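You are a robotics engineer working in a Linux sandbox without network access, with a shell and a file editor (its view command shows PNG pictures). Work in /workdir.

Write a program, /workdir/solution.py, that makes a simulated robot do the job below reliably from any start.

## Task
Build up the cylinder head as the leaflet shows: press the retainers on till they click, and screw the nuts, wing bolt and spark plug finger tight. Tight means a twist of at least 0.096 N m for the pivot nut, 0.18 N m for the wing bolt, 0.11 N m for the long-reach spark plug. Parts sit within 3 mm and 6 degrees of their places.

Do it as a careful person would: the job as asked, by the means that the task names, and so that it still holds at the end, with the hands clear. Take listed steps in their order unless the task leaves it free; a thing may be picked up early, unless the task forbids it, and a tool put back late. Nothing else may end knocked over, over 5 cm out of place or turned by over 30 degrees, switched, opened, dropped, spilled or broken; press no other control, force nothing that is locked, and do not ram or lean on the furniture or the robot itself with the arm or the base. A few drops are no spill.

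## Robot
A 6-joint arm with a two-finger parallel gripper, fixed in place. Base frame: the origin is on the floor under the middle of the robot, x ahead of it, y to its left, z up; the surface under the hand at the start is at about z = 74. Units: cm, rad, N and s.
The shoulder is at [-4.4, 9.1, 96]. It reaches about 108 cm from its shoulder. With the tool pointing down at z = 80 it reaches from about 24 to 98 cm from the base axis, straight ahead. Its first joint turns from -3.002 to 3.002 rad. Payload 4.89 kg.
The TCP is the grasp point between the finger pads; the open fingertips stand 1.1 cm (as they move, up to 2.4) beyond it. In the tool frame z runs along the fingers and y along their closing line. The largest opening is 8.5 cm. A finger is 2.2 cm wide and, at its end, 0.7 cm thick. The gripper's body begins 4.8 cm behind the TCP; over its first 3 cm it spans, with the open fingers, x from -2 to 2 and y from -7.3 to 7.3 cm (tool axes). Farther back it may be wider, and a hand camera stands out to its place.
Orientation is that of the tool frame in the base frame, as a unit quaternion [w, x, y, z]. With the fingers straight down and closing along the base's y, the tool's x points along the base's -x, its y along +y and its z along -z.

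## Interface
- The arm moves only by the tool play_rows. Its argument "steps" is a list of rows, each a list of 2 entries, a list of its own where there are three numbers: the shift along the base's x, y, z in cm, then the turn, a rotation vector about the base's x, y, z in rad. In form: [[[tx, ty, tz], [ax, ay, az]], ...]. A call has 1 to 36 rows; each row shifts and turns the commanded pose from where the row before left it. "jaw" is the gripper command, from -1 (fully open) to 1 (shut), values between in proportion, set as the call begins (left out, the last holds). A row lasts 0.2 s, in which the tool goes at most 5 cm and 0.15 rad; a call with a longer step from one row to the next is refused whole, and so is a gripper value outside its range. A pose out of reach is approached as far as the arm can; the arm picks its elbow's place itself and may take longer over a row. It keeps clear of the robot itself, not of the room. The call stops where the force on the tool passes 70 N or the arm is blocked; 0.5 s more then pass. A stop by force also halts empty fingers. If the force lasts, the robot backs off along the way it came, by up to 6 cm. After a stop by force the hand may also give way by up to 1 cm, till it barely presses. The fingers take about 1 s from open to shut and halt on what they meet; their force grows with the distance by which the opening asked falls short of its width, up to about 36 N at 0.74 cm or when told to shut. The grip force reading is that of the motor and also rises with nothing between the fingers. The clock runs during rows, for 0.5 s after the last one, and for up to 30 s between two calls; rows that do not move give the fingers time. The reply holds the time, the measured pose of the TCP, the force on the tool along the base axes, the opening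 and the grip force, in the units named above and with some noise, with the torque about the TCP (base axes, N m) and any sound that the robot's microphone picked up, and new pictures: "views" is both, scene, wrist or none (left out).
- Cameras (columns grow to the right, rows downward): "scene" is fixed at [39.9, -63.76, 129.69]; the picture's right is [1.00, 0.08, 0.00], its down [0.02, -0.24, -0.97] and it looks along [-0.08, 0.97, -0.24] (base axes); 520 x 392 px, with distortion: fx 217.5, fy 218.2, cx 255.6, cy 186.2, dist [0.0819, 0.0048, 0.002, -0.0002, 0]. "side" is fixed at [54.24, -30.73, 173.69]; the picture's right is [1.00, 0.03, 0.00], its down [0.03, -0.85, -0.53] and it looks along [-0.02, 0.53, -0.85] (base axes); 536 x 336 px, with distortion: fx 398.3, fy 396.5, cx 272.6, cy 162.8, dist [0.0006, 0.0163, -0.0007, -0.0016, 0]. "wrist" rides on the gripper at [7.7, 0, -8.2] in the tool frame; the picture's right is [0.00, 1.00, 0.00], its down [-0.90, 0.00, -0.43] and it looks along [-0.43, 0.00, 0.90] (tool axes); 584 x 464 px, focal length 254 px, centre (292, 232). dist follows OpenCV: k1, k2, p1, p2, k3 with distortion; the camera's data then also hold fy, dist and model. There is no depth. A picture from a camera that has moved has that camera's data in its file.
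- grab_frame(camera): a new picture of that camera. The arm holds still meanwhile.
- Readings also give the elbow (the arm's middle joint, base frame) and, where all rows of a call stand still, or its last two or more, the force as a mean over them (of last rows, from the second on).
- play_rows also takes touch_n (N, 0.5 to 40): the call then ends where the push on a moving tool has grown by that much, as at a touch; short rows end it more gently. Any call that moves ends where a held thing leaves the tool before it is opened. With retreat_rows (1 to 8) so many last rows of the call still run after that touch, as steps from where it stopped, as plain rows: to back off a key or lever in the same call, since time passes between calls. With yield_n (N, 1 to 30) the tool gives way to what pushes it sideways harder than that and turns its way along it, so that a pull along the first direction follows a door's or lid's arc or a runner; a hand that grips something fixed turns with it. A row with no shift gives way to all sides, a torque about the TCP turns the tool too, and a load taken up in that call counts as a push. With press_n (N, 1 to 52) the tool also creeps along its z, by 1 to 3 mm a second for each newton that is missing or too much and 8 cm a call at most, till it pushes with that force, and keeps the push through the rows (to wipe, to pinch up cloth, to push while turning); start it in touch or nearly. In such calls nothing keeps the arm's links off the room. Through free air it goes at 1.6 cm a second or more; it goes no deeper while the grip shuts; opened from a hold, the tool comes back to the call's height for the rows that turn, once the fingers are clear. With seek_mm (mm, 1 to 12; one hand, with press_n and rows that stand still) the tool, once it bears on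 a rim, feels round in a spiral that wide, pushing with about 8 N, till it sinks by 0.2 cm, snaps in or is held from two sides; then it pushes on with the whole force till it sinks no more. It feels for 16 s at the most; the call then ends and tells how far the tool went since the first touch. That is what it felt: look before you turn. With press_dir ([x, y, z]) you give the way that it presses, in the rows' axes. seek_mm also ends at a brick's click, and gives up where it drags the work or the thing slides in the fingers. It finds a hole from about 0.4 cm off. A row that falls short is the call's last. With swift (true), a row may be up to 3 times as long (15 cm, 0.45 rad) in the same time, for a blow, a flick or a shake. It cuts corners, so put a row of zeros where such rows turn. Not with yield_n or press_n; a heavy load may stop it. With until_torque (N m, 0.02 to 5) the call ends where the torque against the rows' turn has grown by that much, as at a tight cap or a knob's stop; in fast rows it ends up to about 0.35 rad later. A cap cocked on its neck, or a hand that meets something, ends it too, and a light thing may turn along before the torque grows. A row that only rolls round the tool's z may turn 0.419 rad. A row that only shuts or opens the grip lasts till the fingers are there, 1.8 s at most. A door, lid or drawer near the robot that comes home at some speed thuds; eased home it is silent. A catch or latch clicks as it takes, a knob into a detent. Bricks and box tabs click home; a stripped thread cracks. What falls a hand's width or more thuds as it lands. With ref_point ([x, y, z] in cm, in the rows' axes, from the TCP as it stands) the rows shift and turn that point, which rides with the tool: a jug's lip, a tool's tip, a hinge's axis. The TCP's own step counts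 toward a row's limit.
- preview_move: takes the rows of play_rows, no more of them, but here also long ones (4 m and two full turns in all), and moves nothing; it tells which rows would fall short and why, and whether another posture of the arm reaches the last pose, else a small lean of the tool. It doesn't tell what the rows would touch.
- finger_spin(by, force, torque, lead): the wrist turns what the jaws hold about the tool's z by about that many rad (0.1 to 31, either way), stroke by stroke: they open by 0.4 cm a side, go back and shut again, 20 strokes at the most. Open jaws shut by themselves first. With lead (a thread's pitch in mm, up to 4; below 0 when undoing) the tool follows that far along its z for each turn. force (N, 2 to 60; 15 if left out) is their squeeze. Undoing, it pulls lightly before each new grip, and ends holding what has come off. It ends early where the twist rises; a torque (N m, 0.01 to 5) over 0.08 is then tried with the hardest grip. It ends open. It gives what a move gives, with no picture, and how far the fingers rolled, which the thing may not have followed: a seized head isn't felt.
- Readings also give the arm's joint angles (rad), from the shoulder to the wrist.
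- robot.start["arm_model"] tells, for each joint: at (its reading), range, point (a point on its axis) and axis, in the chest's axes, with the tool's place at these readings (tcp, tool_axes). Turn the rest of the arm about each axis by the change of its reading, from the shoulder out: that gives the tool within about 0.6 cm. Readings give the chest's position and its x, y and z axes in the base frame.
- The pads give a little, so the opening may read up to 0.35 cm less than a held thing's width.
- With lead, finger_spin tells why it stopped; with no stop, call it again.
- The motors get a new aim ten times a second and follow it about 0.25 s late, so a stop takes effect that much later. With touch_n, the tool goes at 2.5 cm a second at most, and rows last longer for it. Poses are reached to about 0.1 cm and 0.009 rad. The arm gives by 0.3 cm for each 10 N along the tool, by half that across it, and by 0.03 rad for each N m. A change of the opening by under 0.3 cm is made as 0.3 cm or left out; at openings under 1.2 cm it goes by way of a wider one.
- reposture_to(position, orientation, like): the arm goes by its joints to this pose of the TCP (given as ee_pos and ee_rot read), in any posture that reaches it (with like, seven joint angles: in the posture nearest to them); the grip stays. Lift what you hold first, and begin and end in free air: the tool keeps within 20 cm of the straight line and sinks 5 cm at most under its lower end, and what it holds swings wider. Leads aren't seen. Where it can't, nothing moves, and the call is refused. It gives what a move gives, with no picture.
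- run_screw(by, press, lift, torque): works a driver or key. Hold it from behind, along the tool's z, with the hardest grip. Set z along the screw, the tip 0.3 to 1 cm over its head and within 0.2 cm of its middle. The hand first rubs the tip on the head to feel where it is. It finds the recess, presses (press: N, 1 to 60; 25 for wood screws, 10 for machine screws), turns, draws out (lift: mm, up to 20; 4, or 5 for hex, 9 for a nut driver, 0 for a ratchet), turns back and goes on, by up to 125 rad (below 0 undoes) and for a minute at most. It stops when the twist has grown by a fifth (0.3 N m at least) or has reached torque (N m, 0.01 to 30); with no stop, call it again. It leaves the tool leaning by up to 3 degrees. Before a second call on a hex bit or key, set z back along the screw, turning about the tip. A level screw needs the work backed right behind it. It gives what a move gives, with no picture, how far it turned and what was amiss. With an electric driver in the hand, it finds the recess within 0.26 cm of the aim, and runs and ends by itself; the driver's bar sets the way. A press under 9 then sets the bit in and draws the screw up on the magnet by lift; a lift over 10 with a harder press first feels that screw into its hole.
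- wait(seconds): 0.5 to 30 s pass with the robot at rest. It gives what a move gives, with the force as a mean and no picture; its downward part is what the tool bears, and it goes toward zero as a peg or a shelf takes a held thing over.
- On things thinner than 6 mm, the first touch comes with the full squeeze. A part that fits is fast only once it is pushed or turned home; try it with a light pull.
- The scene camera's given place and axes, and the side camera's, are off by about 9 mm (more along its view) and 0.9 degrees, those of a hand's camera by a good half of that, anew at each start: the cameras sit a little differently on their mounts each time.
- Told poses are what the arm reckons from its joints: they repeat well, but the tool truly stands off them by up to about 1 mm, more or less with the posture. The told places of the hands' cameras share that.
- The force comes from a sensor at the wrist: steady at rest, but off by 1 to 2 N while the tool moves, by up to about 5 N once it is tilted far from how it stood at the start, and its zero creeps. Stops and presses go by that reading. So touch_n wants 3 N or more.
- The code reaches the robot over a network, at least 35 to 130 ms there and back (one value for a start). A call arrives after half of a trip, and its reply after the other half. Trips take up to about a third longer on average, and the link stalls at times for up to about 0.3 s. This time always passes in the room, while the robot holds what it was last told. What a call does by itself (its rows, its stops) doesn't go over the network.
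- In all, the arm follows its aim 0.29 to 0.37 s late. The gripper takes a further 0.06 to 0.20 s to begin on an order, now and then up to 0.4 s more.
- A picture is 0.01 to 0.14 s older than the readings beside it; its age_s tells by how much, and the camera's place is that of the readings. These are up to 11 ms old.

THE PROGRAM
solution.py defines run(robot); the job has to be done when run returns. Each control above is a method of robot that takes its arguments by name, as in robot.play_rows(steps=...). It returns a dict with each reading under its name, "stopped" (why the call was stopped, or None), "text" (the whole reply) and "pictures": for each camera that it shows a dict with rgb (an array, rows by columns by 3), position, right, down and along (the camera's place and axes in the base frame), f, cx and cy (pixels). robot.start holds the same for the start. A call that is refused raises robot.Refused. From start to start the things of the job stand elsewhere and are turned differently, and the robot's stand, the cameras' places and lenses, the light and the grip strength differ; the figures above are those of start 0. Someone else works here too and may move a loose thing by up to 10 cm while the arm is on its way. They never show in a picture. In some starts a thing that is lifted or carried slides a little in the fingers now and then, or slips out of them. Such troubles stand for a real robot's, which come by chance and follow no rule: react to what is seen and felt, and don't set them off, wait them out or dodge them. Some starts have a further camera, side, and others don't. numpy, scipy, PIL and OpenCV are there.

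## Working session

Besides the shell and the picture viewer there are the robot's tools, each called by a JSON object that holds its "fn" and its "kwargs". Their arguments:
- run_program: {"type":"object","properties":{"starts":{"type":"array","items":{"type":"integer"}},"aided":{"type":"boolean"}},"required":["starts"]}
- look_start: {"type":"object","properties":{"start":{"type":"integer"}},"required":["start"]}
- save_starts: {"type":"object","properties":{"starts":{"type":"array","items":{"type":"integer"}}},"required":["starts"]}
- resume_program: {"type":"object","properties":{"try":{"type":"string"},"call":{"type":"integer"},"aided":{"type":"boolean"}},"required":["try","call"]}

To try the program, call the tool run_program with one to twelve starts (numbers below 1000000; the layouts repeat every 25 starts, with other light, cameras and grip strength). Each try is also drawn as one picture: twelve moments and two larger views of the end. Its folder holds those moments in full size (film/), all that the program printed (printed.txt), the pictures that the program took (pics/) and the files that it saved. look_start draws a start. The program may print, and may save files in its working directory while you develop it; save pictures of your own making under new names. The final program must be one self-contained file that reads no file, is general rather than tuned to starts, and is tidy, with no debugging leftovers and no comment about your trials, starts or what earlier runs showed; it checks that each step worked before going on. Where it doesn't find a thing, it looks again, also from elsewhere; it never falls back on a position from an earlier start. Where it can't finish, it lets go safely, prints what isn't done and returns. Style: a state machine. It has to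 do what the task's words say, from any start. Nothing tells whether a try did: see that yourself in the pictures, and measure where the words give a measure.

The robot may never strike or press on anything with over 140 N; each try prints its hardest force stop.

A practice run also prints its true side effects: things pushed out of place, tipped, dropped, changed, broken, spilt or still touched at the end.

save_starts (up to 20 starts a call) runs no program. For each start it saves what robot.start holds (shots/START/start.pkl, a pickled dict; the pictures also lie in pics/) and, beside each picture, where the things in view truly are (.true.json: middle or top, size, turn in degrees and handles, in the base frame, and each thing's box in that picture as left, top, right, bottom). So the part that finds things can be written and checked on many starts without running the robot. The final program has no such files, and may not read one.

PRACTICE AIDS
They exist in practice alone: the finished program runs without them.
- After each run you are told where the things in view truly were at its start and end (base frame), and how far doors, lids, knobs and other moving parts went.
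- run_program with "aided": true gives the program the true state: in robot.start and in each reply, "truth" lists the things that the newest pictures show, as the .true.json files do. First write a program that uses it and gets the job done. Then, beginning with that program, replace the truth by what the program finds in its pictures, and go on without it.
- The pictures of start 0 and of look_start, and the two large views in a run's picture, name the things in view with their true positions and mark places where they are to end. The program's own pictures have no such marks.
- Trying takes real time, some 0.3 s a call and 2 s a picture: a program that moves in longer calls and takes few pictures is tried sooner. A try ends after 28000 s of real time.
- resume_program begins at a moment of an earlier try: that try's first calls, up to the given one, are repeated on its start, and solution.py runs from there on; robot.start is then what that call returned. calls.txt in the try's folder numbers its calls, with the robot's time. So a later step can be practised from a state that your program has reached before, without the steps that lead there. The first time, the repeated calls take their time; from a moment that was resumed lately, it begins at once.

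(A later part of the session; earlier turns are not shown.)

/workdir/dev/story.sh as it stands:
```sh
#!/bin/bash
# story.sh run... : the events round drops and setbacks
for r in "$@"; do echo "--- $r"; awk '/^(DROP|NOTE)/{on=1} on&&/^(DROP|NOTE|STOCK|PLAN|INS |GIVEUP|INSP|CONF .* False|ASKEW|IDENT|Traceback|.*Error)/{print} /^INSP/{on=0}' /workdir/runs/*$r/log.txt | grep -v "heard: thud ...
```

```bash
cd /workdir; cat src/40_planner.py
```

```text
# ---------------------------------------------------------------------------------------------
# Planning: clearance, routes, grasps and places
# ---------------------------------------------------------------------------------------------

ARM_RADIUS = 5.5
TRAVEL_MARGINS = (1.8, 1.0)
CARRY_HEIGHT = 4.3
DETOUR = 16.0
STEEPEST = 2.5
LEAST_ROOM = 0.2
BRUSHING = -0.35
APPROACH = 5.0
HOVER = 1.6
RETREAT = 3.5
LET_GO = 0.1
EASY = 2.5
# How the hand may stand to a part, in degrees. A slant is a lean over a lying part's top end, and
# comes with how awkward it is.
LEANS = (0, 12, -12, 24, -24, 36, -36, 48, 54, 58)
ROLLS = (0, 12, -12, 22, -22, 32, -32)
SLANTS = {45: 0, 38: 0.5, 52: 0.5, 28: 2.6, 16: 3.5}


class Hold:
    """A way to take a part: a point between the pads and the closing line (None: any across its
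    axis), both in the part's frame, the width there, how far the fingertips go past the point,
    their least height over the part's underside, the posture from which it is fitted so, and the
    end that the hand has to come from (1: the top, -1: the bottom, 0: either)."""

    def __init__(self, point, closing, width, depth=1.2, floor=0.15, fits=None, end=0):
        self.point, self.closing = np.array(point, float), closing
        self.width, self.depth, self.floor, self.fits, self.end = width, depth, floor, fits, end


HOLDS = {
    "spring": [Hold((0, 0, 1.8), None, 2.3, 0.75, fits="upright"), Hold((0, 0, 1.2), None, 2.3)],
    "retainer": [Hold((0, 0, 0.7), None, 2.35, 0.45, fits="upright"), Hold((0, 0, 0.6), None, 2.35)],
    "nut": [Hold((0, 0, 0.7), heading(turn * DEG), 1.7, 0.5, fits="upright") for turn in (30, 90, 150)]
           + [Hold((0, 0, z), None, 1.9) for z in (0.85, 0.6)],
    "rod": [Hold((0, 0, 9.7), None, 0.6, 1.0, fits="upright"),
            Hold((0, 0, 8.8), None, 0.6, floor=0.05, fits="lying")]
           + [Hold((0, 0, z), None, 0.6, floor=0.05) for z in (5.25, 7, 3.5, 1.7, 0.4, 10)],
    "rocker": [Hold((0, 0, 0.8), (0, 1, 0), 1.9, 0.55, fits="upright"),
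               Hold((0, 0, 0.9), (0, 1, 0), 1.9), Hold((0, 0, 0.9), (0, 0, 1), 0.9),
               Hold((0.05, 0, 0.95), (1, 0, 0), 6.35)],
    "gasket": [Hold((x, 0, 0.2), (1, 0, 0), 0.7, 0.3, -0.1, "upright") for x in (-5.03, 5.03)],
    "cover": [Hold((0, 0, 7.5), (1, 0, 0), 3.35, 0.65, fits="upright", end=1),
              Hold((0, 0, 7.5), (0, 1, 0), 4.6, 0.65, fits="upright", end=1)]
             + [Hold((x, y, 1.0), unit(np.array([x, y, 0])), 0.55, 1.0, end=-1)
                for x, y in ((5.1, 0), (-5.1, 0), (0, 5.5), (0, -5.5))],
    "bolt": [Hold((0, 0, 9.3), (1, 0, 0), 3.6, 0.8, fits="upright"),
             Hold((0, 0, 9.15), (1, 0, 0), 3.6, floor=0.1, fits="lying"),
             Hold((0, 0, 5.7), None, 0.6, floor=0.1, fits="lying"),
             Hold((0, 0, 6.4), None, 0.6, floor=0.1), Hold((0, 0, 4.0), None, 0.6, floor=0.1)],
    "plug": [Hold((0, 0, 6.6), None, 1.15, 1.0, fits="upright"), Hold((0, 0, 6.0), None, 1.2, fits="lying"),
             Hold((0, 0, 5.5), None, 1.2), Hold((0, 0, 3.4), None, 2.3), Hold((0, 0, 0.7), None, 1.4),
             Hold((0, 0, 4.05), (0, 0, 1), 8.1)],
}


class Grasp:
    def __init__(self, pose, hold, opening, cost):
        self.pose, self.hold, self.opening, self.cost = pose, hold, opening, cost

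    @property
    def release(self):
        """The opening that lets go of the part."""
        return min(self.hold.width + 0.7, MAX_OPENING)

    def centred(self, held):
        """The part's pose in the tool frame once the pads have closed on it."""
        if self.hold.closing is None:
            turn = swing(held[:3, 2], unit(held[:3, 2] * [1, 0, 1]))
        else:
            closing = held[:3, :3] @ self.hold.closing
            turn = swing(closing, np.sign(closing * [0, 1, 0]))
        point = apply(held, self.hold.point)
        return shifted(turned(held, turn, point), point * [0, -1, 0])


class Place:
    """Where a part is put: its pose at rest, the turn about the vertical after which it fits as
    well, and how far above the pose it clears everything, has to find its way in, and may stop."""

    def __init__(self, name, pose, period, clear, entry, slack):
        self.name, self.pose = name, pose
        self.clear, self.entry, self.slack = clear, entry, slack
        self.poses = [turned(pose, yaw * UP, pose[:3, 3]) for yaw in np.arange(0, FULL - 0.01, period)]


def straddles(part, pose, opening):
    """Whether the open hand at the pose is clear of the part that it is to take."""
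    balls = hand_balls(opening)
    return (part.distance(apply(pose, balls[:, :3])) - balls[:, 3]).min() > -0.12


class Planner:
    def __init__(self, arm, bench):
        self.arm, self.bench = arm, bench
        self.kinematics = arm.kinematics

    def clearance(self, poses, opening, skip=(), load=None):
        """For each tool pose the room round the robot and the points it carries (tool frame);
        far below zero if the arm does not reach it."""
        poses = np.asarray(poses).reshape(-1, 4, 4)
        balls = hand_balls(opening)
        if load is not None:
            balls = np.vstack([balls, np.c_[load, np.zeros(len(load))]])
        fine, _, _, links = self.kinematics.solve(poses)
        room = np.full(len(poses), -99.0)
        if fine.any():
            points = np.concatenate([apply_each(poses[fine], balls[:, :3]), links[fine]], 1)
            radii = np.r_[balls[:, 3], np.full(links.shape[1], ARM_RADIUS)]
            over_table = points[..., 2] - self.bench.table + np.where(radii == 0, 0.6, 0)
            room[fine] = (np.minimum(self.bench.distance(points, skip), over_table) - radii).min(1)
        return room

    def room(self, poses, opening, skip, offsets, least=LEAST_ROOM):
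        """For each tool pose the least room on the way to it, given as (rise, retreat) offsets."""
        room = np.full(len(poses), 99.0)
        for rise, retreat in offsets:
            alive = np.flatnonzero(room > least)
            if not len(alive):
                break
            way = [shifted(poses[k], rise * UP - retreat * poses[k][:3, 2]) for k in alive]
            room[alive] = np.minimum(room[alive], self.clearance(way, opening, skip))
        return room

    def sweep(self, a, b, track, step):
        """Poses from a to b over a track of points, with the wrist rolling the way that it can."""
        _, first, last, _ = self.kinematics.solve([a, b])
        (tilt_a, yaw_a), (tilt_b, yaw_b) = tilt_and_yaw(a), tilt_and_yaw(b)
        natural = (first[1] - first[0]) - (last[1] - last[0])
        turn, tilt = natural + wrap(yaw_b - yaw_a - natural), tilt_b - tilt_a
        points = np.vstack([a[:3, 3], *track, b[:3, 3]])
        lengths = np.r_[0, np.cumsum(np.linalg.norm(np.diff(points, axis=0), axis=1) + 1e-6)]
        count = max(1, lengths[-1] / step, (abs(turn) + np.linalg.norm(tilt)) / 0.1)
        shares = np.linspace(0, 1, int(np.ceil(count)) + 1)
        points = np.transpose([np.interp(shares * lengths[-1], lengths, axis) for axis in points.T])
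        bearings = np.arctan2(points[:, 1], points[:, 0]) - azimuth(points[0])
        yaws = yaw_a + bearings + shares * (turn - bearings[-1])
        return np.array([frame(rot(tilt_a + share * tilt) @ hand(yaw), point)
                         for share, yaw, point in zip(shares, yaws, points)])

    def tracks(self, a, b):
        """Tracks from a to b: straight, bent toward the robot, and round the head from all sides."""
        start, goal = a[:3, 3], b[:3, 3]
        yield []
        for pull in (8, 18):
            yield [end - pull * heading(azimuth(end)) for end in (start, goal)]
        for head in self.bench.all("head"):
            centre = np.r_[head.middle[:2], start[2]]
            first, radius = azimuth(start - centre), np.linalg.norm(start - centre)
            for bearing in azimuth(head.pose[:3, 0]) + np.arange(8) * np.pi / 4:
                yield [centre + (radius + share * (DETOUR - radius)) * heading(first + share * wrap(bearing - first))
                       for share in np.linspace(0.2, 1, 5)]

    def drawn_in(self, poses):
        """The poses, drawn toward the robot as far as it takes to have them within reach."""
        poses = poses.copy()
        for _ in range(12):
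            far = ~self.kinematics.solve(poses)[0]
            if not far.any():
                break
            poses[far, :2, 3] -= 0.8 * unit(poses[far, :2, 3])
        return poses

    def raised(self, poses, margin, opening, skip, load):
        """The poses, lifted so far that they pass over all things; None if the arm can't do that."""
        blocked = np.arange(len(poses))
        for _ in range(30):
            poses = self.drawn_in(poses)
            room = self.clearance(poses[blocked], opening, skip, load)
            blocked = blocked[room < margin]
            if not len(blocked) or room.min() < -90:
                break
            poses[blocked, 2, 3] += 1.2
        if len(blocked):
            return None
        heights = maximum_filter1d(poses[:, 2, 3], 3) if load is not None else poses[:, 2, 3]
        apart = np.linalg.norm(poses[:, None, :2, 3] - poses[:, :2, 3], axis=2)
        poses[:, 2, 3] = (heights - STEEPEST * np.maximum(apart - 2, 0)).max(1)
        poses = self.drawn_in(poses)
        return poses if self.clearance(poses, opening, skip, load).min() > margin / 2 else None

    def fall_risk(self, poses, load):
        """How much harm it would do if the load slipped somewhere on the way."""
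        points = apply_each(poses, load)
        below = points.mean(1) * [1, 1, 0] + (self.bench.table + 5) * UP
        over_head = self.bench.head.distance(below) < np.ptp(load[:, :2], axis=0).min() / 2 + 1.5
        harm = 1 + 0.15 * (points[..., 2].min(1) - self.bench.table) + 8 * over_head
        return np.linalg.norm(np.diff(poses[:, :3, 3], axis=0), axis=1) @ harm[1:]

    def way_out(self, rise):
        """The pose so far above the arm's, or the nearest one to it that is well within reach."""
        above = shifted(self.arm.pose, rise * UP)
        changes = sorted(itertools.product(range(-15, 30), (0, -0.15, 0.15)), key=lambda k: abs(k[0]) + abs(k[1]))
        poses = [shifted(above @ level(0, 0, 0, turn), -pull * heading(azimuth(above[:3, 3])))
                 for pull, turn in changes]
        return poses[self.kinematics.solve(poses)[0].argmax()]

    def route(self, goal, opening, skip=(), load=None):
        """Rows' poses from where the arm is to the goal. A load is carried low, and beside the head
        for as long as can be."""
        start = self.way_out(0)
        step = 4.0 if load is None else 2.5
        tight = np.minimum(LEAST_ROOM, self.clearance([start, goal], opening, skip, load) - 0.1).clip(-3)
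        for margin in TRAVEL_MARGINS:
            ways = []
            for track in self.tracks(start, goal):
                poses = self.sweep(start, goal, track, step)
                if load is not None:
                    lowest = apply_each(poses, load)[..., 2].min(1)
                    poses[1:-1, 2, 3] += self.bench.table + CARRY_HEIGHT - lowest[1:-1]
                poses = self.raised(poses, margin, opening, skip, load)
                if poses is not None and all(
                        self.clearance(line(end, corner, 1.5), opening, skip, load).min() >= least
                        for end, corner, least in zip((start, goal), poses[[0, -1]], tight)):
                    ways.append(poses)
                    if load is None:
                        break
            if ways:
                way = ways[0] if load is None else min(ways, key=lambda poses: self.fall_risk(poses, load))
                corners = [start, *way[:1].repeat(1 + (way[0, 2, 3] > start[2, 3]), 0), *way[1:]]
                corners += [way[-1], goal] if not np.allclose(way[-1], goal, atol=0.01) else []
                return [pose for a, b in zip(corners, corners[1:]) for pose in line(a, b, step + 0.5, 0.145)]
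        raise NoWay("there is no free way for the arm")

    def viewpoint(self, point, yaw):
        """A tool pose with the camera at the point or as near to it as there is room, else the present one."""
        changes = itertools.product(range(-30, 49, 3), (0, 3, 7, 12), (0, 30, -30, 70, -70))
        for pull, rise, turn in sorted(changes, key=lambda k: max(k[0], -3 * k[0]) + k[1] + abs(k[2]) / 6):
            rotation = hand(yaw + turn * DEG)
            origin = point - rotation @ CAMERA_PLACE
            pose = frame(rotation, origin + rise * UP - pull * heading(azimuth(origin)))
            if self.clearance([pose], MAX_OPENING)[0] > 2.5:
                return pose
        return self.arm.pose

    def grasp_pose(self, part, hold, rotation, opening):
        """The tool pose that has the hold's point between the pads, as deep as is allowed. A point
        that lies low is taken by the lower corners of a leaning hand's pads."""
        point = apply(part.pose, hold.point)
        across, closing, along = rotation.T
        sine, cosine = abs(across[2]), -along[2]
        floor = max(part.bottom + hold.floor, self.bench.table + 0.05)
        height = point[2] - floor - (opening / 2 + PAD_THICKNESS) * abs(closing[2])
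        inset = PAD_HALF_WIDTH - 0.6 * min(sine / 0.7, 1) * (part.kind in SHAFTS)
        depth = min(hold.depth, (height - inset * sine) / cosine)
        if depth < 0.2 and sine > 0.1:
            depth = min(0.2, height / (sine + cosine))
            inset = min(inset, (height - depth * cosine) / sine)
        if depth < 0.13 or hold.end and hold.end * along @ part.pose[:3, 2] > -0.35:
            return None
        sideways = (PAD_HALF_WIDTH - inset) * np.sign(across[2])
        return frame(rotation, point + sideways * across - (fingertip(hold.width) - depth) * along)

    def hand_angles(self, part, hold, direct):
        """Yaws, leans and rolls of a hand that closes the way the hold asks, and how awkward each is."""
        axis = part.pose[:3, 2]
        closing = np.zeros(3) if hold.closing is None else part.pose[:3, :3] @ hold.closing
        if direct and part.on_its_side:
            return [(azimuth(axis) + np.pi * behind, (-slant if behind else slant) * DEG, 0, awkward + behind)
                    for slant, awkward in SLANTS.items() for behind in (0, 1) if abs(closing[2]) < 0.12]
        if hold.closing is not None:
            slope = np.arcsin(0.999 * closing[2]) if abs(closing[2]) > 0.15 else 0.0
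            ways = [(azimuth(closing) - side * 90 * DEG, side * slope) for side in (-1, 1)]
        elif abs(axis[2]) < 0.95:
            ways = [(azimuth(axis) + turn, roll * DEG) for turn in (0, np.pi) for roll in ROLLS]
        else:
            ways = [(yaw * DEG, 0.0) for yaw in range(0, 360, 15)]
        return [(yaw, lean * DEG, roll, (abs(lean) + 2 * abs(roll) / DEG) / 15)
                for yaw, roll in ways for lean in ((0,) if direct else LEANS) if abs(roll) < 50 * DEG]

    def grasp_options(self, part, direct, spares):
        """All grasps that suit the part's shape, whatever stands round it."""
        posture = "lying" if part.on_its_side else "upright" if part.upright else "upset"
        for rank, hold in enumerate(HOLDS[part.kind]):
            if direct and hold.fits != posture:
                continue
            for (*angles, awkward), spare in itertools.product(self.hand_angles(part, hold, direct), spares):
                opening = min(hold.width + spare, MAX_OPENING)
                pose = self.grasp_pose(part, hold, hand(*angles), opening)
                if pose is not None and (hold.end < 0 or straddles(part, pose, opening)):
                    depth = fingertip(hold.width) - apply(inverse(pose) @ part.pose, hold.point)[2]
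                    awkward += EASY * part.askew if direct else 0.2 * rank + 15 * max(0, 0.3 - depth)
                    awkward += 3 * sum(len(line(pose, failed, 0.5)) < 3 for failed in part.failed_grasps)
                    awkward += (hold.fits not in (posture, None)) + (spare < 1)
                    yield Grasp(pose, hold, opening, awkward)

    def grasps(self, part, direct, least=LEAST_ROOM):
        """The grasps that have room, best first. A direct one lets the part be fitted from it."""
        options = list(self.grasp_options(part, direct, (1.6, 0.8) if least > 0 else (0.55,)))
        skip = [part] + (self.bench.all("stand") if part.kind == "gasket" else [])
        found = []
        for opening in {grasp.opening for grasp in options}:
            group = [grasp for grasp in options if grasp.opening == opening]
            poses = [grasp.pose for grasp in group]
            room = self.room(poses, opening, skip, [(0, 0), (1.5, 0), (3, 0), (APPROACH, 0)], least)
            for grasp, spare, roll in zip(group, room, self.kinematics.solve(poses)[2]):
                if spare > least:
                    grasp.cost += 4 * max(0, 0.7 - spare)
                    found.append((grasp.cost + 0.15 * abs(roll - self.arm.roll), grasp))
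        return [grasp for _, grasp in sorted(found, key=lambda entry: entry[0])]

    def easy_grasps(self, part):
        return [grasp for grasp in self.grasps(part, True)[:12] if grasp.cost < EASY]

    def placements(self, part, grasp, held, place, least=LEAST_ROOM):
        """The poses of the part in the place that leave the hand room, the best first."""
        tools = [pose @ inverse(held) for pose in place.poses]
        way = [(0, 0), (0, RETREAT / 2), (0, RETREAT), (place.clear / 2, 0), (place.clear + HOVER, 0)]
        room = self.room(tools, grasp.release, [part], way, least)
        cost = 4 * np.maximum(0, 0.8 - room) + 0.3 * abs(self.kinematics.solve(tools)[2])
        return [place.poses[k] for k in np.argsort(cost) if room[k] > least]

    def fits(self, part, grasp, held, place):
        """Whether the hand can put the part into the place from above."""
        return place.pose[2, :3] @ held[2, :3] < -0.15 and bool(self.placements(part, grasp, held, place))

    def choose(self, part, grasps, places):
        """The first of the places that one of the grasps can bring the part to, and that grasp."""
        for place in places:
            for grasp in grasps:
                if self.fits(part, grasp, inverse(grasp.pose) @ part.pose, place):
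                    return grasp, place
        return None

    def free_spots(self, radius, near, skip=()):
        """Points on the table, in easy reach and among the things on it, with room round them."""
        grid = apply(self.bench.head.pose, [(x, y, 0) for x in range(-30, 16, 2) for y in range(-46, 25, 2)])
        grid = grid[[cv2.pointPolygonTest(self.bench.area, tuple(point[:2]), True) > 1 for point in grid]]
        grid[:, 2] = self.bench.table
        room = self.bench.distance(grid + 0.5 * UP, skip, radius + 8) - radius
        cost = np.linalg.norm(grid - near, axis=1) - 4 * room + 2 * abs(np.hypot(*grid.T[:2]) - 62).clip(12)
        spots = []
        for k in np.argsort(cost + 100 * (room < 2)):
            if room[k] > 0.3 and all(np.linalg.norm(grid[k] - spot) > 6 for spot in spots):
                spots.append(grid[k])
        return spots[:5]

    def rests(self, part, righting=True):
        """Places on the table for the part: as it lies, or a quarter turn nearer to upright."""
        if part.kind in SHAFTS:
            rolls = [np.sign(part.roll) * 90 * DEG] * (part.kind == "bolt") + [part.roll]
            rests = [lying(part.kind, roll) for roll in rolls]
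        elif part.upside_down:
            rolls = (90, 270) if part.kind == "rocker" else (0, 90, 180, 270)
            rests = [lying(part.kind, roll * DEG) for roll in rolls] if righting else [overturned(part.kind)]
        else:
            rests = [lying(part.kind, part.roll) if part.on_its_side and not righting else STANDING]
        spots = self.free_spots(part.shape.radius, part.middle, [part])
        for spot, turn, rest in itertools.product(spots, range(0, 360, 30), rests):
            centred = shifted(rest, -apply(rest, part.shape.middle) * [1, 1, 0])
            yaw = azimuth(self.bench.head.pose[:3, 0]) + turn * DEG
            yield Place("table", level(*(spot + LET_GO * UP), yaw) @ centred, FULL, 2.0, 0.6, 1.0)

    def choose_rest(self, part, grasps, goals, righting=True, tries=None):
        """A grasp and a place on the table from where the part can be brought to one of the goals,
        if need be by way of further such places."""
        former, tries = (part.pose, part.askew), tries or itertools.count()
        for place in self.rests(part, righting) if grasps else ():
            found = self.choose(part, grasps, [place])
            if found:
                part.pose, part.askew = shifted(place.pose, -LET_GO * UP), False
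                if part.upright or part.kind in SHAFTS:
                    handy = self.choose(part, self.easy_grasps(part), goals)
                else:
                    handy = self.choose_rest(part, self.grasps(part, False), goals, tries=tries)
                part.pose, part.askew = former
                if handy or next(tries) > 130:
                    return handy and found
        return None
```

```bash
cd /workdir; cat src/58_eyes.py; W=100 dev/story.sh 042_start805 042_start807 042_start809 | cut -c1-1900
```

```text
# Turns about its own axis, in degrees, after which a thing looks much the same.
TWINS = {"head": (90, 180, 270), "rack": (180,), "cover": (90,), "gasket": (90,), "rocker": (180,),
         "nut": (20, 40), "bolt": (30, 60, 90, 120, 150), "plug": (30,)}
# The least merit of a true find.
MERITS = {"head": 0.45, "rack": 0.45, "leaflet": 0.4, "cover": 0.35, "gasket": 0.25, "spring": 0.15,
          "retainer": 0.25, "nut": 0.12, "rocker": 0.22, "rod": 0.25, "bolt": 0.22, "plug": 0.2}


def resting(thing, spread):
    """The doubt about a thing that stands or lies on something."""
    axis = thing.pose[:3, 2]
    if thing.askew:
        return Doubt(thing.pose, thing.middle, [spread] * 3, [min(0.25, 1.5 * spread / thing.shape.radius)] * 3)
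    if thing.kind == "leaflet":
        return Doubt(thing.pose, thing.pose[:3, 3], (2 * spread, 2 * spread, 0.2), (0, 0.03, 0.1 * spread),
                     rot(azimuth(axis) * UP))
    if thing.kind in SHAFTS and not thing.on_its_side:
        return Doubt(thing.pose, thing.pose[:3, 3], (0.05, 0.05, 0.1), (0.025, 0.025, 0.15 * (thing.kind != "rod")))
    yaw = min(0.15, 1.2 * spread / thing.shape.radius)
    if thing.on_its_side:
        return Doubt(thing.pose, thing.middle, (spread, spread, 0.2), (0.15, 0.06, yaw), rot(azimuth(axis) * UP))
    return Doubt(thing.pose, thing.middle, (spread, spread, 0.04),
                 (0, 0, 0 if thing.kind in ("spring", "retainer") else yaw))


def lying_flat(thing, table):
    """The doubt about a thing on its side, if nothing but the table is under it."""
    axes = rot(azimuth(thing.pose[:3, 2]) * UP)
    pose = frame(axes, table * UP) @ lying(thing.kind, thing.roll)
    pose = shifted(pose, (thing.middle - apply(pose, thing.shape.middle)) * [1, 1, 0])
    return Doubt(pose, apply(pose, thing.shape.middle), (0.1, 0.1, 0.02), (0.05, 0.001, 0.02), axes)


class Eyes:
    """Takes pictures with the wrist camera and finds things in them."""

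    def __init__(self, arm, bench):
        self.arm, self.bench = arm, bench
        self.camera = Camera()

    def snap(self):
        picture = self.arm.picture()
        return View(self.camera, picture, self.arm.pose, self.arm.width)

    def best_views(self, thing, views, count=5):
        """The nearest views that show most of the thing."""
        def distance(view):
            return np.linalg.norm(view.pose[:3, 3] - thing.middle)

        views = sorted((view for view in views if view.inside(view.project(thing.middle), 0)), key=distance)
        seen = outlines(thing, views[:2 * count], self.bench.things)
        seen.sort(key=lambda outline: distance(outline.view) / outline.share)
        return [outline.view for outline in seen[:count]]

    def settle(self, thing, views, spread, twins=False):
        """Fits a thing at rest, if asked also turned to its look-alike poses. Gives its likeness."""
        starts = [thing.pose]
        if twins:
            starts += [thing.pose @ level(0, 0, 0, turn * DEG) for turn in TWINS.get(thing.kind, ())]
            if thing.kind in ("bolt", "plug") and not thing.upright:
                starts += [turned(pose, np.pi * UP, thing.middle) for pose in starts]
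        results = []
        for thing.pose in starts:
            results.append((fit(thing, views, self.bench.things, resting(thing, spread)), thing.pose))
        best, pose = max(results, key=lambda result: result[0])
        thing.pose = pose
        if twins and thing.on_its_side and thing.kind in SHAFTS and not thing.askew:
            flat = fit(thing, views, self.bench.things, lying_flat(thing, self.bench.table))
            if flat < 0.8 * best:
                thing.pose = pose
        return best

    def merit(self, thing, views):
        """How sure it is that the thing stands there, by its edges and its colour. Steel may glare
        and mirrors what it lies on, so colour counts for less if that is not the table."""
        seen = outlines(thing, views, self.bench.things)
        if len(seen) < 2:
            return 0.0
        merit = likeness(seen, thing.pose[None])[0]
        if thing.kind != "head":
            spread = np.array([0.16, 0.16, 1.2 if TINTS[thing.kind] is STEEL else 0.6]) * (2.5 if thing.askew else 1)
            merit *= np.exp(-0.5 * (((tint(thing, seen) - TINTS[thing.kind]) / spread) ** 2).sum())
        return merit

    def find(self, kinds, views, centre, half, cell, fallen=False):
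        """Searches a square of the table for one thing for each entry of kinds, and adds those that
        it finds to the bench. Gives them."""
        if not kinds:
            return []
        chart = Chart(views, self.bench.table, centre, half, cell, self.bench.things)
        candidates = []
        for kind in sorted(set(kinds)):
            for rest, period in RESTS[kind][:None if fallen else 1]:
                for pose in chart.search(kind, rest, period, 3 + 3 * kinds.count(kind)):
                    thing = Thing(kind, pose)
                    close = self.best_views(thing, views)
                    self.settle(thing, close, 1.2 * cell)
                    candidates.append((self.merit(thing, close) / MERITS[kind], thing, close))
        wanted, found = list(kinds), []
        for merit, thing, close in sorted(candidates, key=lambda entry: -entry[0] * entry[1].shape.radius ** 0.5):
            if merit > 1 and thing.kind in wanted and (thing.kind == "leaflet" or self.bench.admits(thing)):
                self.settle(thing, close, cell, twins=True)
                wanted.remove(thing.kind)
                found.append(thing)
                self.bench.things.append(thing)
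        return found

    def find_askew(self, kind, changes, centre):
        """Adds to the bench a thing that has fallen near the point and may lie anyhow, on anything."""
        cell, counts = 0.35, (150, 150, 80)
        corner = np.r_[centre[:2] - cell * counts[0] / 2, self.bench.table + 0.15]
        space = changed_space(changes, self.bench, corner, cell, counts)
        candidates = []
        for pose in poses_filling(kind, space, corner, cell, 24) if space.any() else ():
            thing = Thing(kind, pose, askew=True)
            close = self.best_views(thing, [change.view for change in changes])
            self.settle(thing, close, 0.3)
            candidates.append((self.merit(thing, close) * self.bench.admits(thing), thing))
        merit, thing = max(candidates, key=lambda entry: entry[0], default=(0, None))
        if merit > 0.22:
            self.bench.things.append(thing)

    def identify(self, part, views):
        """Tries every way in which a part may lie about where it seems to be, and takes the one that
        explains most of the edges. Gives its likeness."""
        bench, kind, radius = self.bench, part.kind, part.shape.radius
        starts = [(part.pose, part.askew), (part.pose, True)]
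        for ground in {bench.table, part.bottom if part.bottom > bench.table + 0.3 else bench.table}:
            chart = Chart(views, ground, part.middle, 2 * radius + 3, 0.08 + 0.02 * radius)
            starts += [(pose, askew) for rest, period in RESTS[kind]
                       for pose in chart.search(kind, rest, period, 2, 1.5 + 0.15 * radius)
                       for askew in {ground > bench.table, kind in SHAFTS or ground > bench.table}]
        results = [(0, 0, *starts[0])]
        for part.pose, part.askew in starts:
            score = self.settle(part, views, 0.25, twins=True) - 0.05 * part.askew
            seen = outlines(part, views, bench.things)
            if len(seen) > 1 and bench.admits(part):
                evidence = (score - 0.22) * sum(outline.weights.sum() for outline in seen)
                results.append((evidence, score, part.pose, part.askew))
        _, score, part.pose, part.askew = max(results, key=lambda result: result[0])
        if kind in REVERSIBLE and part.pose[2, 2] < 0:
            part.pose = turned(part.pose, np.pi * part.pose[:3, 0], apply(part.pose, part.shape.middle * UP))
        if part.pose[2, 2] > np.cos(5 * DEG):
            part.askew = False
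            if kind not in SHAFTS:
                part.pose = turned(part.pose, swing(part.pose[:3, 2], UP), part.middle)
        elif bench.room_round(part) < 0.15:
            part.askew = True
        return score

    def review(self, views):
        """Takes off the bench the loose things that the views no longer show."""
        for thing in [thing for thing in self.bench.things if thing.kind in (*NAMES, "rack") and not thing.fitted]:
            close = self.best_views(thing, views)
            if len(close) > 1 and self.settle(thing, close, 0.2) < 0.2:
                self.bench.things.remove(thing)

    def find_at(self, thing, views):
        """Adds the thing to the bench if the views show it about where its pose is."""
        close = self.best_views(thing, views)
        self.settle(thing, close, 0.2, twins=True)
        if self.merit(thing, close) > MERITS[thing.kind]:
            self.bench.things.append(thing)

    def confirm(self, thing, views):
        """Fits a thing to close views. Tells whether the newest of them shows it there."""
        self.settle(thing, views, 0.25, twins=True)
        return likeness(outlines(thing, views[-1:], self.bench.things), thing.pose[None])[0] > 0.2

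    def in_hand(self, part, held, hold, shaken):
        """The pose of the held part in the tool frame, as a picture shows it now. It is taken to
        have slid or swivelled in the fingers only if it fits clearly better so."""
        view = self.snap()
        start, axes = view.tool @ held, view.tool[:3, :3]
        point = apply(start, hold.point)
        doubts = [(0.0, Doubt(start, point, (0.07, 0.04, 0.07), (0.006, 0.008, 0.006), axes))]
        for way in {tuple(np.round(way, 1)) for way in (axes[:, 2], -UP)}:
            way = unit(np.array(way))
            doubts += [(0.06, Doubt(shifted(start, slide * way), point + slide * way, (0.08, 0.04, 0.2),
                                    (0.008, 0.02, 0.008), rot(swing(axes[:, 2], way)) @ axes))
                       for slide in (-0.5, 0.4, 0.9)]
        if shaken or part.kind != "rod":
            doubts.append((0.1, Doubt(start, point, (0.3, 0.04, 0.3), (0.008, 0.08, 0.008), axes)))
        seen, results = Thing(part.kind, start), []
        for handicap, doubt in doubts:
            results.append((fit(seen, [view], [], doubt, 800) - handicap, seen.pose))
        return inverse(view.tool) @ max(results, key=lambda result: result[0])[1]

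    def inspect(self, part, views, starts):
        """Fits a part that has been put on, from each of some poses. Gives its best likeness, or 0 if
        what is there has another colour."""
        yaw = 0.15 if part.kind in ("nut", "bolt", "plug") else 0.05 * (part.kind in TWINS)
        results = []
        for part.pose in starts:
            doubt = Doubt(part.pose, part.middle, (0.15, 0.15, 0.2), (0.02, 0.02, yaw))
            results.append((fit(part, views, self.bench.things, doubt), part.pose))
        best, part.pose = max(results, key=lambda result: result[0])
        hue = tint(part, outlines(part, views, self.bench.things)) - TINTS[part.kind]
        return best * (np.hypot(*hue[:2]) < 0.3)

    def raise_bench(self, rise):
        """Corrects the height of all that was seen, and the camera's place along the tool."""
        self.camera.offset[:3] -= rise * self.camera.mount[2, :3]
        self.bench.table += rise
        for thing in self.bench.things:
            thing.pose = shifted(thing.pose, rise * UP)
--- 042_start805
NOTE fetch(spring): part slipped out of fingers | ASKEW none | STOCK spring 0.5 (42.7,34.2,75.1) [] | IDENT #125 0.8  err (0.0,0.0,-0.0) tilt 0/0 | PLAN spring -> seat hold 0 tilt 0 cost 0.0 | INS spring seat 4 d(-0.0,-0.0,-0.0) | INSP spring like 0.8 off(0.0,0.0,-0.0)
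DROP retainer 19/22 from (3.7,-3.9,18.1) lands [('(17.5,-23.5,1.0)', 158)] | NOTE put(retainer): dropped | ASKEW 0.7 err (0.0,0.1,-0.3) tilt 16/158 | IDENT #238 0.5 askew err (0.0,0.0,-0.4) tilt 180/158 | PLAN retainer -> table hold 1 tilt 0 cost 1.5 | PLAN retainer -> table hold 1 tilt 12 cost 5.1 | PLAN retainer -> table hold 1 tilt 12 cost 4.7 | INS retainer table 4 d(0.0,0.0,0.1) | IDENT #263 0.6  err - | PLAN retainer -> table hold 1 tilt 36 cost 4.1 | INS retainer table 4 d(0.0,-0.0,0.4) | IDENT #286 0.6  err (-0.0,0.0,-0.0) tilt 89/90 | PLAN retainer -> table hold 0 tilt 49 cost 9.2 | NOTE fetch(retainer): part slipped out of fingers | ASKEW 0.8 err (0.0,0.0,-0.0) tilt 2/0 | STOCK retainer 0.5 (59.6,47.3,74.4) [] | IDENT #346 0.8  err (0.0,0.0,-0.0) tilt 0/0 | PLAN retainer -> seat hold 0 tilt 0 cost 0.0 | INS retainer seat 4 d(0.0,0.0,0.0) | INSP retainer like 0.6 off(0.0,-0.0,0.0) | NOTE put(rod): part slipped out of fingers | ASKEW 0.5 err (-0.0,0.1,0.1) tilt 92/90 | IDENT #496 0.6  err (0.0,0.1,-0.0) tilt 90/90 | PLAN rod -> seat hold 1 tilt 38 cost 1.7 | INS rod seat 5 d(0.1,-0.0,0.0) | INSP rod like 0.4 off(-0.0,0.0,0.0) | NOTE fetch(rocker): part slipped out of fingers | ASKEW none | STOCK rocker 0.6 (63.1,52.3,74.6) [] | IDENT #609 0.7  err (-0.0,0.1,-0.1) tilt 0/0 | PLAN rocker -> seat hold 0 tilt 0 cost 0.0 | INS rocker seat 4 d(0.0,0.0,0.0) | INSP rocker like 0.7 off(0.0,-0.0,-0.0)
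DROP cover 20/25 from (-0.0,1.6,22.7) lands [('(4.8,45.5,5.2)', 93)] | NOTE put(cover): dropped | ASKEW none | STOCK  ['cover'] | NOTE recover(cover): a pose was out of reach | GIVEUP cover a pose was out of reach | 
--- 042_start807
DROP spring 25/26 from (2.6,2.5,18.8) lands [('(16.3,1.7,1.1)', 90)] | NOTE put(spring): dropped | INSP spring like 0.0 off(0.0,0.4,-0.0) | ASKEW 0.7 err (-0.0,-0.0,-0.0) tilt 90/90 | IDENT #163 0.7  err (0.0,-0.0,-0.0) tilt 90/90 | PLAN spring -> table hold 1 tilt 12 cost 1.0 | INS spring table 4 d(0.0,-0.0,-0.1) | IDENT #186 0.7  err (-0.0,-0.0,-0.1) tilt 90/90 | PLAN spring -> table hold 1 tilt 38 cost 6.2 | INS spring table 4 d(0.0,0.0,0.2) | IDENT #210 0.8  err (0.0,-0.0,-0.0) tilt 0/0 | PLAN spring -> seat hold 0 tilt 0 cost 0.0 | INS spring seat 4 d(0.0,0.0,0.0) | INSP spring like 0.8 off(0.0,0.0,-0.0)
DROP retainer 15/16 from (2.5,-2.5,18.1) lands [('(2.6,-2.6,12.8)', 0)] | NOTE put(retainer): dropped | INSP retainer like 0.6 off(-0.0,-0.0,0.1) | NOTE check(retainer): spring retainer is not fast | INSP retainer like 0.6 off(0.0,-0.0,0.1)
DROP rocker 26/28 from (-5.9,-20.0,4.4) lands [('(-3.4,-19.7,0.7)', 0)] | NOTE put(rocker): dropped | ASKEW 0.7 err (-0.0,0.0,-0.0) tilt 3/0 | IDENT #427 0.6  err (-0.0,-0.0,-0.0) tilt 0/0 | PLAN rocker -> seat hold 0 tilt 0 cost 0.0 | INS rocker seat 4 d(0.0,0.0,0.0) | INSP rocker like 0.7 off(0.0,-0.0,0.0)
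DROP cover 14/17 from (0.0,-0.0,22.7) lands [('(0.9,7.0,14.3)', 36)] | NOTE put(cover): dropped | INSP cover like 0.0 off(-0.0,-0.0,0.7) | ASKEW none | STOCK  ['cover'] | NOTE recover(cover): a pose was out of reach | GIVEUP cover a pose was out of reach | 
--- 042_start809
DROP retainer 21/30 from (7.8,-7.0,14.5) lands [('(7.5,-11.2,1.1)', 145)] | NOTE put(retainer): dropped | ASKEW 0.5 err (-0.2,-0.0,-0.1) tilt 40/145 | IDENT #219 0.6  err (-0.2,-0.1,-0.5) tilt 0/145 | PLAN retainer -> table hold 0 tilt 12 cost 2.3 | PLAN retainer -> table hold 0 tilt 12 cost 2.4 | INS retainer table 4 d(0.0,0.0,-0.0) | IDENT #242 0.6  err - | PLAN retainer -> table hold 1 tilt 54 cost 5.5 | INS retainer table 4 d(0.0,-0.0,-0.0) | IDENT #267 0.5  err (-0.0,-0.0,0.0) tilt 90/90 | PLAN retainer -> table hold 0 tilt 55 cost 7.7 | INS retainer table 4 d(0.0,-0.0,0.3) | IDENT #291 0.8  err (-0.0,-0.1,0.0) tilt 0/0 | PLAN retainer -> seat hold 0 tilt 0 cost 0.0 | NOTE fetch(retainer): part slipped out of fingers | ASKEW 0.8 err (-0.0,-0.1,0.0) tilt 1/0 | IDENT #351 0.8  err (-0.0,-0.0,0.0) tilt 0/0 | PLAN retainer -> seat hold 0 tilt 0 cost 0.0 | INS retainer seat 4 d(0.0,0.0,0.1) | INSP retainer like 0.6 off(-0.0,-0.0,-0.0)
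DROP rod 25/29 from (-7.3,-2.3,21.7) lands [('(-10.9,1.9,0.3)', 90)] | NOTE put(rod): dropped | ASKEW 0.5 err (-0.0,-0.1,0.0) tilt 90/90 | IDENT #447 0.6  err (-0.0,-0.2,0.0) tilt 90/90 | PLAN rod -> table hold 2 tilt 24 cost 4.5 | PLAN rod -> table hold 2 tilt 24 cost 4.1 | INS rod table 4 d(0.0,-0.0,-0.6) | IDENT #471 0.6  err (-0.0,-0.0,-0.0) tilt 90/90 | PLAN rod -> seat hold 1 tilt 45 cost 0.2 | INS rod seat 5 d(-0.0,-0.0,0.3) | INSP rod like 0.3 off(-0.0,0.0,0.0)
DROP rocker 16/19 from (-0.0,-2.6,19.4) lands [('(-11.0,13.6,0.7)', 179)] | NOTE put(rocker): dropped | INSP rocker like 0.0 off(0.1,-0.0,-0.1) | STOCK gasket 0.7 (57.8,20.1,74.2) ['rocker'] | ASKEW 0.5 err (-0.0,-0.0,0.0) tilt 176/179 | IDENT #593 0.6 askew err (-0.0,-0.0,0.0) tilt 180/179 | PLAN rocker -> table hold 1 tilt 12 cost 3.4 | PLAN rocker -> table hold 1 tilt 12 cost 3.5 | INS rocker table 4 d(0.0,0.0,0.0) | IDENT #616 0.6  err (0.0,-0.0,-0.0) tilt 180/179 | PLAN rocker -> table hold 3 tilt 54 cost 7.5 | PLAN rocker -> table hold 3 tilt 54 cost 7.4 | NOTE fetch(rocker): part slipped out of fingers | ASKEW 0.6 err (0.0,-0.1,0.1) tilt 177/179 | IDENT #676 0.6  err (0.1,-0.0,-0.0) tilt 180/179 | PLAN rocker -> table hold 3 tilt 54 cost 6.2 | INS rocker table 4 d(0.0,-0.0,0.2) | IDENT #701 0.5  err (-0.0,-0.1,0.0) tilt 91/90 | PLAN rocker -> table hold 3 tilt 36 cost 5.8 | PLAN rocker -> table hold 3 tilt 36 cost 5.5 | INS rocker table 2 d(0.0,0.0,3.5) | NOTE put(rocker): a pose was out of reach | INS rocker table 2 d(0.0,0.0,3.7) | NOTE put(rocker): a pose was out of reach | INS rocker table 4 d(0.0,0.0,0.0) | IDENT #732 0.6  err (-0.1,0.0,-0.0) tilt 0/0 | PLAN rocker -> seat hold 0 tilt 0 cost 0.0 | INS rocker seat 4 d(0.0,-0.0,0.0) | INSP rocker like 0.7 off(0.0,0.0,-0.0)
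DROP rocker 16/20 from (0.0,2.6,19.4) lands [('(16.4,-6.3,0.9)', 90)] | NOTE put(rocker): dropped | INSP rocker like 0.0 off(0.0,0.0,0.6) | ASKEW 0.4 err (0.0,-0.2,0.0) tilt 92/90 | IDENT #850 0.5  err (0.0,-0.2,0.0) tilt 93/90 | PLAN rocker -> table hold 2 tilt 12 cost 1.2 | INS rocker table 4 d(-0.0,0.0,-0.1) | IDENT #873 0.4  err (0.0,-0.1,0.0) tilt 91/90 | PLAN rocker -> table hold 3 tilt 36 cost 3.8 | PLAN rocker -> table hold 3 tilt 36 cost 4.9 | NOTE put(rocker): part slipped out of fingers | ASKEW 0.7 err (0.0,-0.0,-0.0) tilt 0/0 | IDENT #934 0.7  err (0.0,-0.0,-0.0) tilt 0/0 | PLAN rocker -> seat hold 0 tilt 0 cost 0.0 | INS rocker seat 4 d(0.0,-0.0,-0.0) | INSP rocker like 0.7 off(0.0,0.0,0.0) | NOTE fetch(gasket): fingers met something beside cover gasket | IDENT #1145 0.6  err (0.0,-0.0,0.6) tilt 0/8 | PLAN gasket -> seat hold 0 tilt 0 cost 0.0 | NOTE put(gasket): part slipped out of fingers | ASKEW 0.8 err (-0.0,-0.1,0.1) tilt 178/0 | IDENT #1206 0.9  err (-0.0,-0.1,0.0) tilt 0/0 | PLAN gasket -> seat hold 0 tilt 0 cost 0.1 | INS gasket seat 4 d(-0.0,0.0,0.0) | INSP gasket like 0.7 off(-0.1,0.0,-0.0)
DROP cover 16/18 from (0.0,0.0,21.9) lands [('(-3.0,27.5,4.0)', 180)] | NOTE put(cover): dropped | INSP cover like 0.0 off(0.0,-0.0,0.3) | ASKEW none | STOCK  ['cover'] | STOCK cover 0.8 (58.0,27.3,78.0) [] | IDENT #1344 0.9  err (0.0,-0.1,0.0) tilt 180/180 | PLAN cover -> table hold 4 tilt 36 cost 3.2 | INS cover table 4 d(0.0,-0.0,-0.6) | IDENT #1368 0.8  err (0.0,-0.1,-0.1) tilt 92/93 | PLAN cover -> table hold 1 tilt 36 cost 3.6 | NOTE fetch(cover): fingers met something beside rocker cover | IDENT #1382 0.8  err (-0.0,-0.1,-0.1) tilt 92/93 | PLAN cover -> table hold 1 tilt 36 cost 6.6 | NOTE fetch(cover): fingers met something beside rocker cover | IDENT #1397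 0.8  err (-0.0,-0.1,-0.1) tilt 92/93 | PLAN cover -> table hold 1 tilt 36 cost 9.6 | NOTE fetch(cover): fingers met something beside rocker cover | IDENT #1412 0.8  err (-0.0,-0.1,-0.1) tilt 92/93 | PLAN cover -> table hold 1 tilt 36 cost 12.6 | NOTE fetch(cover): fingers met something beside rocker cover | IDENT #1427 0.8  err (-0.0,-0.1,-0.1) tilt 92/93 | PLAN cover -> table hold 1 tilt 36 cost 15.6 | NOTE fetch(cover): fingers met something beside rocker cover | IDENT #1442 0.8  err (0.0,-0.1,-0.1) tilt 92/93 | PLAN cover -> table hold 1 tilt 36 cost 18.6 | NOTE fetch(cover): fingers met something beside rocker cover | IDENT #1457 0.8  err (-0.0,-0.1,-0.1) tilt 92/93 | PLAN cover -> table hold 1 tilt 36 cost 21.6 | NOTE fetch(cover): fingers met something beside rocker cover | IDENT #1472 0.8  err (-0.0,-0.0,-0.1) tilt 92/93 | PLAN cover -> table hold 1 tilt 36 cost 24.6 | NOTE fetch(cover): fingers met something beside rocker cover | IDENT #1487 0.8  err (-0.0,-0.1,-0.1) tilt 92/93 | PLAN cover -> table hold 1 tilt 36 cost 27.6 | NOTE fetch(cover): fingers met something beside rocker cover | IDENT #1502 0.8  err (0.0,-0.1,-0.1) tilt 92/93 | PLAN cover -> table hold 1 tilt 36 cost 30.6 | NOTE fetch(cover
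```

```bash
cd /workdir; for r in 805 807; do echo == $r; tail -25 runs/042_start$r/log.txt | cut -c1-220; done; echo == 812; W=120 dev/story.sh 042_start812 | cut -c1-2500
```

```text
== 805
NOTE recover(cover): a pose was out of reach
== recover #942 cover cpu 198
    #943 t2411 n1 {'jaw': -1.0} p(5.26,35.97,95.72) w8.51 f(0.23,0.06,-0.20) tq0.05 r0.41  
    #944 t2412 n8  p(5.26,35.97,95.72) w8.51 f(0.10,0.10,-0.10) tq0.04 r0.41  
NOTE recover(cover): a pose was out of reach
== recover #944 cover cpu 198
    #945 t2413 n1 {'jaw': -1.0} p(5.25,35.97,95.72) w8.51 f(0.22,0.06,-0.18) tq0.04 r0.41  
    #946 t2414 n8  p(5.26,35.97,95.72) w8.51 f(0.00,0.10,-0.50) tq0.04 r0.41  
NOTE recover(cover): a pose was out of reach
== recover #946 cover cpu 198
    #947 t2415 n1 {'jaw': -1.0} p(5.26,35.97,95.72) w8.51 f(0.18,0.03,-0.21) tq0.04 r0.41  
    #948 t2416 n8  p(5.26,35.97,95.72) w8.51 f(0.30,0.00,-0.10) tq0.05 r0.41  
NOTE recover(cover): a pose was out of reach
== recover #948 cover cpu 198
    #949 t2416 n1 {'jaw': -1.0} p(5.26,35.98,95.72) w8.51 f(0.17,0.03,-0.14) tq0.04 r0.41  
    #950 t2417 n8  p(5.26,35.97,95.72) w8.51 f(0.40,0.10,-0.20) tq0.05 r0.41  
NOTE recover(cover): a pose was out of reach
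== recover #950 cover cpu 198
    #951 t2418 n1 {'jaw': -1.0} p(5.26,35.97,95.72) w8.51 f(0.22,0.05,-0.09) tq0.05 r0.41  
    #952 t2419 n8  p(5.26,35.97,95.72) w8.51 f(0.30,0.10,-0.30) tq0.04 r0.41  
NOTE recover(cover): a pose was out of reach
== finish #952 cover cpu 198
GIVEUP cover a pose was out of reach
    #953 t2420 n7  p(5.26,35.97,95.72) w8.51 f(0.40,0.10,-0.40) tq0.04 r0.41  
END green valve spring [50.3, 46.7, 85.2] y-33 t0; push rod [46.7, 43.1, 82.7] y-30 t0; rocker arm [48.5, 44.8, 88.3] y-45 t0; green valve spring [46.7, 50.3, 85.2] y17 t0; push rod [43.2, 46.8, 82.7] y112 t1; rocker arm
== 807
NOTE recover(cover): a pose was out of reach
== recover #916 cover cpu 120
    #917 t2248 n1 {'jaw': -1.0} p(15.91,34.60,95.78) w8.53 f(-1.74,1.33,-0.19) tq-0.02 r0.10  
    #918 t2248 n8  p(15.91,34.60,95.78) w8.53 f(-1.60,1.40,-0.20) tq-0.02 r0.10  
NOTE recover(cover): a pose was out of reach
== recover #918 cover cpu 120
    #919 t2249 n1 {'jaw': -1.0} p(15.91,34.60,95.78) w8.53 f(-1.74,1.35,-0.25) tq-0.01 r0.10  
    #920 t2250 n8  p(15.91,34.60,95.78) w8.53 f(-1.70,1.40,-0.20) tq-0.02 r0.10  
NOTE recover(cover): a pose was out of reach
== recover #920 cover cpu 120
    #921 t2251 n1 {'jaw': -1.0} p(15.91,34.60,95.78) w8.53 f(-1.74,1.34,-0.23) tq-0.02 r0.10  
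    #922 t2252 n8  p(15.91,34.60,95.78) w8.53 f(-1.70,1.50,-0.30) tq-0.02 r0.10  
NOTE recover(cover): a pose was out of reach
== recover #922 cover cpu 120
    #923 t2253 n1 {'jaw': -1.0} p(15.91,34.60,95.78) w8.53 f(-1.75,1.35,-0.25) tq-0.01 r0.10  
    #924 t2254 n8  p(15.91,34.60,95.78) w8.53 f(-1.90,1.20,-0.30) tq-0.02 r0.10  
NOTE recover(cover): a pose was out of reach
== recover #924 cover cpu 120
    #925 t2255 n1 {'jaw': -1.0} p(15.91,34.60,95.78) w8.53 f(-1.74,1.40,-0.22) tq-0.02 r0.10  
    #926 t2256 n8  p(15.91,34.60,95.78) w8.53 f(-1.90,1.40,-0.30) tq-0.02 r0.10  
NOTE recover(cover): a pose was out of reach
== finish #926 cover cpu 120
GIVEUP cover a pose was out of reach
    #927 t2257 n7  p(15.91,34.60,95.78) w8.53 f(-1.90,1.20,-0.30) tq-0.01 r0.10  
END green valve spring [53.7, 57.5, 85.2] y-80 t0; push rod [53.9, 50.2, 82.7] y-29 t0; rocker arm [55.6, 51.9, 88.3] y-45 t0; green valve spring [57.4, 53.7, 85.2] y131 t0; push rod [50.2, 53.9, 82.7] y-32 t1; rocker ar
== 812
--- 042_start812
DROP spring 12/15 from (2.5,-2.6,19.9) lands [('(-2.6,0.8,11.1)', 90)] | NOTE put(spring): dropped | INSP spring like 0.0 off(-0.0,-0.2,0.6) | ASKEW 0.6 err (-0.0,-0.0,-0.0) tilt 89/90 | IDENT #148 0.6 askew err (0.0,-0.0,-0.0) tilt 90/90 | PLAN spring -> table hold 0 tilt 38 cost 8.4 | PLAN spring -> table hold 0 tilt 38 cost 8.3 | NOTE fetch(spring): fingers met something beside valve spring | IDENT #164 0.6 askew err (-0.0,-0.0,-0.0) tilt 90/90 | PLAN spring -> table hold 0 tilt 38 cost 11.4 | NOTE fetch(spring): fingers met something beside valve spring | IDENT #180 0.6 askew err (-0.0,-0.0,-0.0) tilt 90/90 | PLAN spring -> table hold 1 tilt 0 cost 4.8 | PLAN spring -> table hold 1 tilt 52 cost 14.0 | PLAN spring -> table hold 1 tilt 0 cost 4.7 | NOTE fetch(spring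): fingers met something beside valve spring | IDENT #199 0.6 askew err (-0.0,-0.0,-0.0) tilt 90/90 | PLAN spring -> table hold 1 tilt 12 cost 5.3 | PLAN spring -> table hold 1 tilt 12 cost 5.4 | NOTE fetch(spring): fingers met something beside valve spring | IDENT #214 0.6 askew err (-0.0,-0.0,-0.0) tilt 89/90 | PLAN spring -> table hold 1 tilt 12 cost 5.9 | PLAN spring -> table hold 1 tilt 52 cost 13.8 | PLAN spring -> table hold 1 tilt 17 cost 5.7 | PLAN spring -> table hold 1 tilt 17 cost 5.8 | NOTE fetch(spring): fingers met something beside valve spring | IDENT #233 0.6 askew err (-0.0,-0.0,-0.0) tilt 90/90 | PLAN spring -> table hold 1 tilt 12 cost 5.8 | PLAN spring -> table hold 1 tilt 12 cost 5.7 | NOTE fetch(spring): fingers met something beside valve spring | IDENT #248 0.6 askew err (-0.0,-0.0,-0.0) tilt 90/90 | PLAN spring -> table hold 1 tilt 24 cost 6.2 | PLAN spring -> table hold 1 tilt 24 cost 6.1 | NOTE fetch(spring): fingers met something beside valve spring | IDENT #263 0.6 askew err (-0.0,-0.0,-0.0) tilt 90/90 | PLAN spring -> table hold 1 tilt 12 cost 6.3 | NOTE fetch(spring): fingers met something beside valve spring | IDENT #278 0.6 askew err (-0.0,-0.0,-0.0) tilt 90/90 | PLAN spring -> table hold 1 tilt 36 cost 7.1 | NOTE fetch(spring): fingers met something beside valve spring | IDENT #294 0.6 askew err (-0.0,-0.0,-0.1) tilt 89/90 | PLAN spring -> table hold 1 tilt 17 cost 7.4 | NOTE fetch(spring): fingers met something beside valve spring | IDENT #309 0.6 askew err (-0.0,-0.0,-0.0) tilt 90/90 | PLAN spring -> table hold 1 tilt 0 cost 7.8 | NOTE fetch(spring): fingers met something beside valve spring | IDENT #324 0.6 askew err (-0.0,0.0,-0.0) tilt 90/90 | PLAN spring
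```

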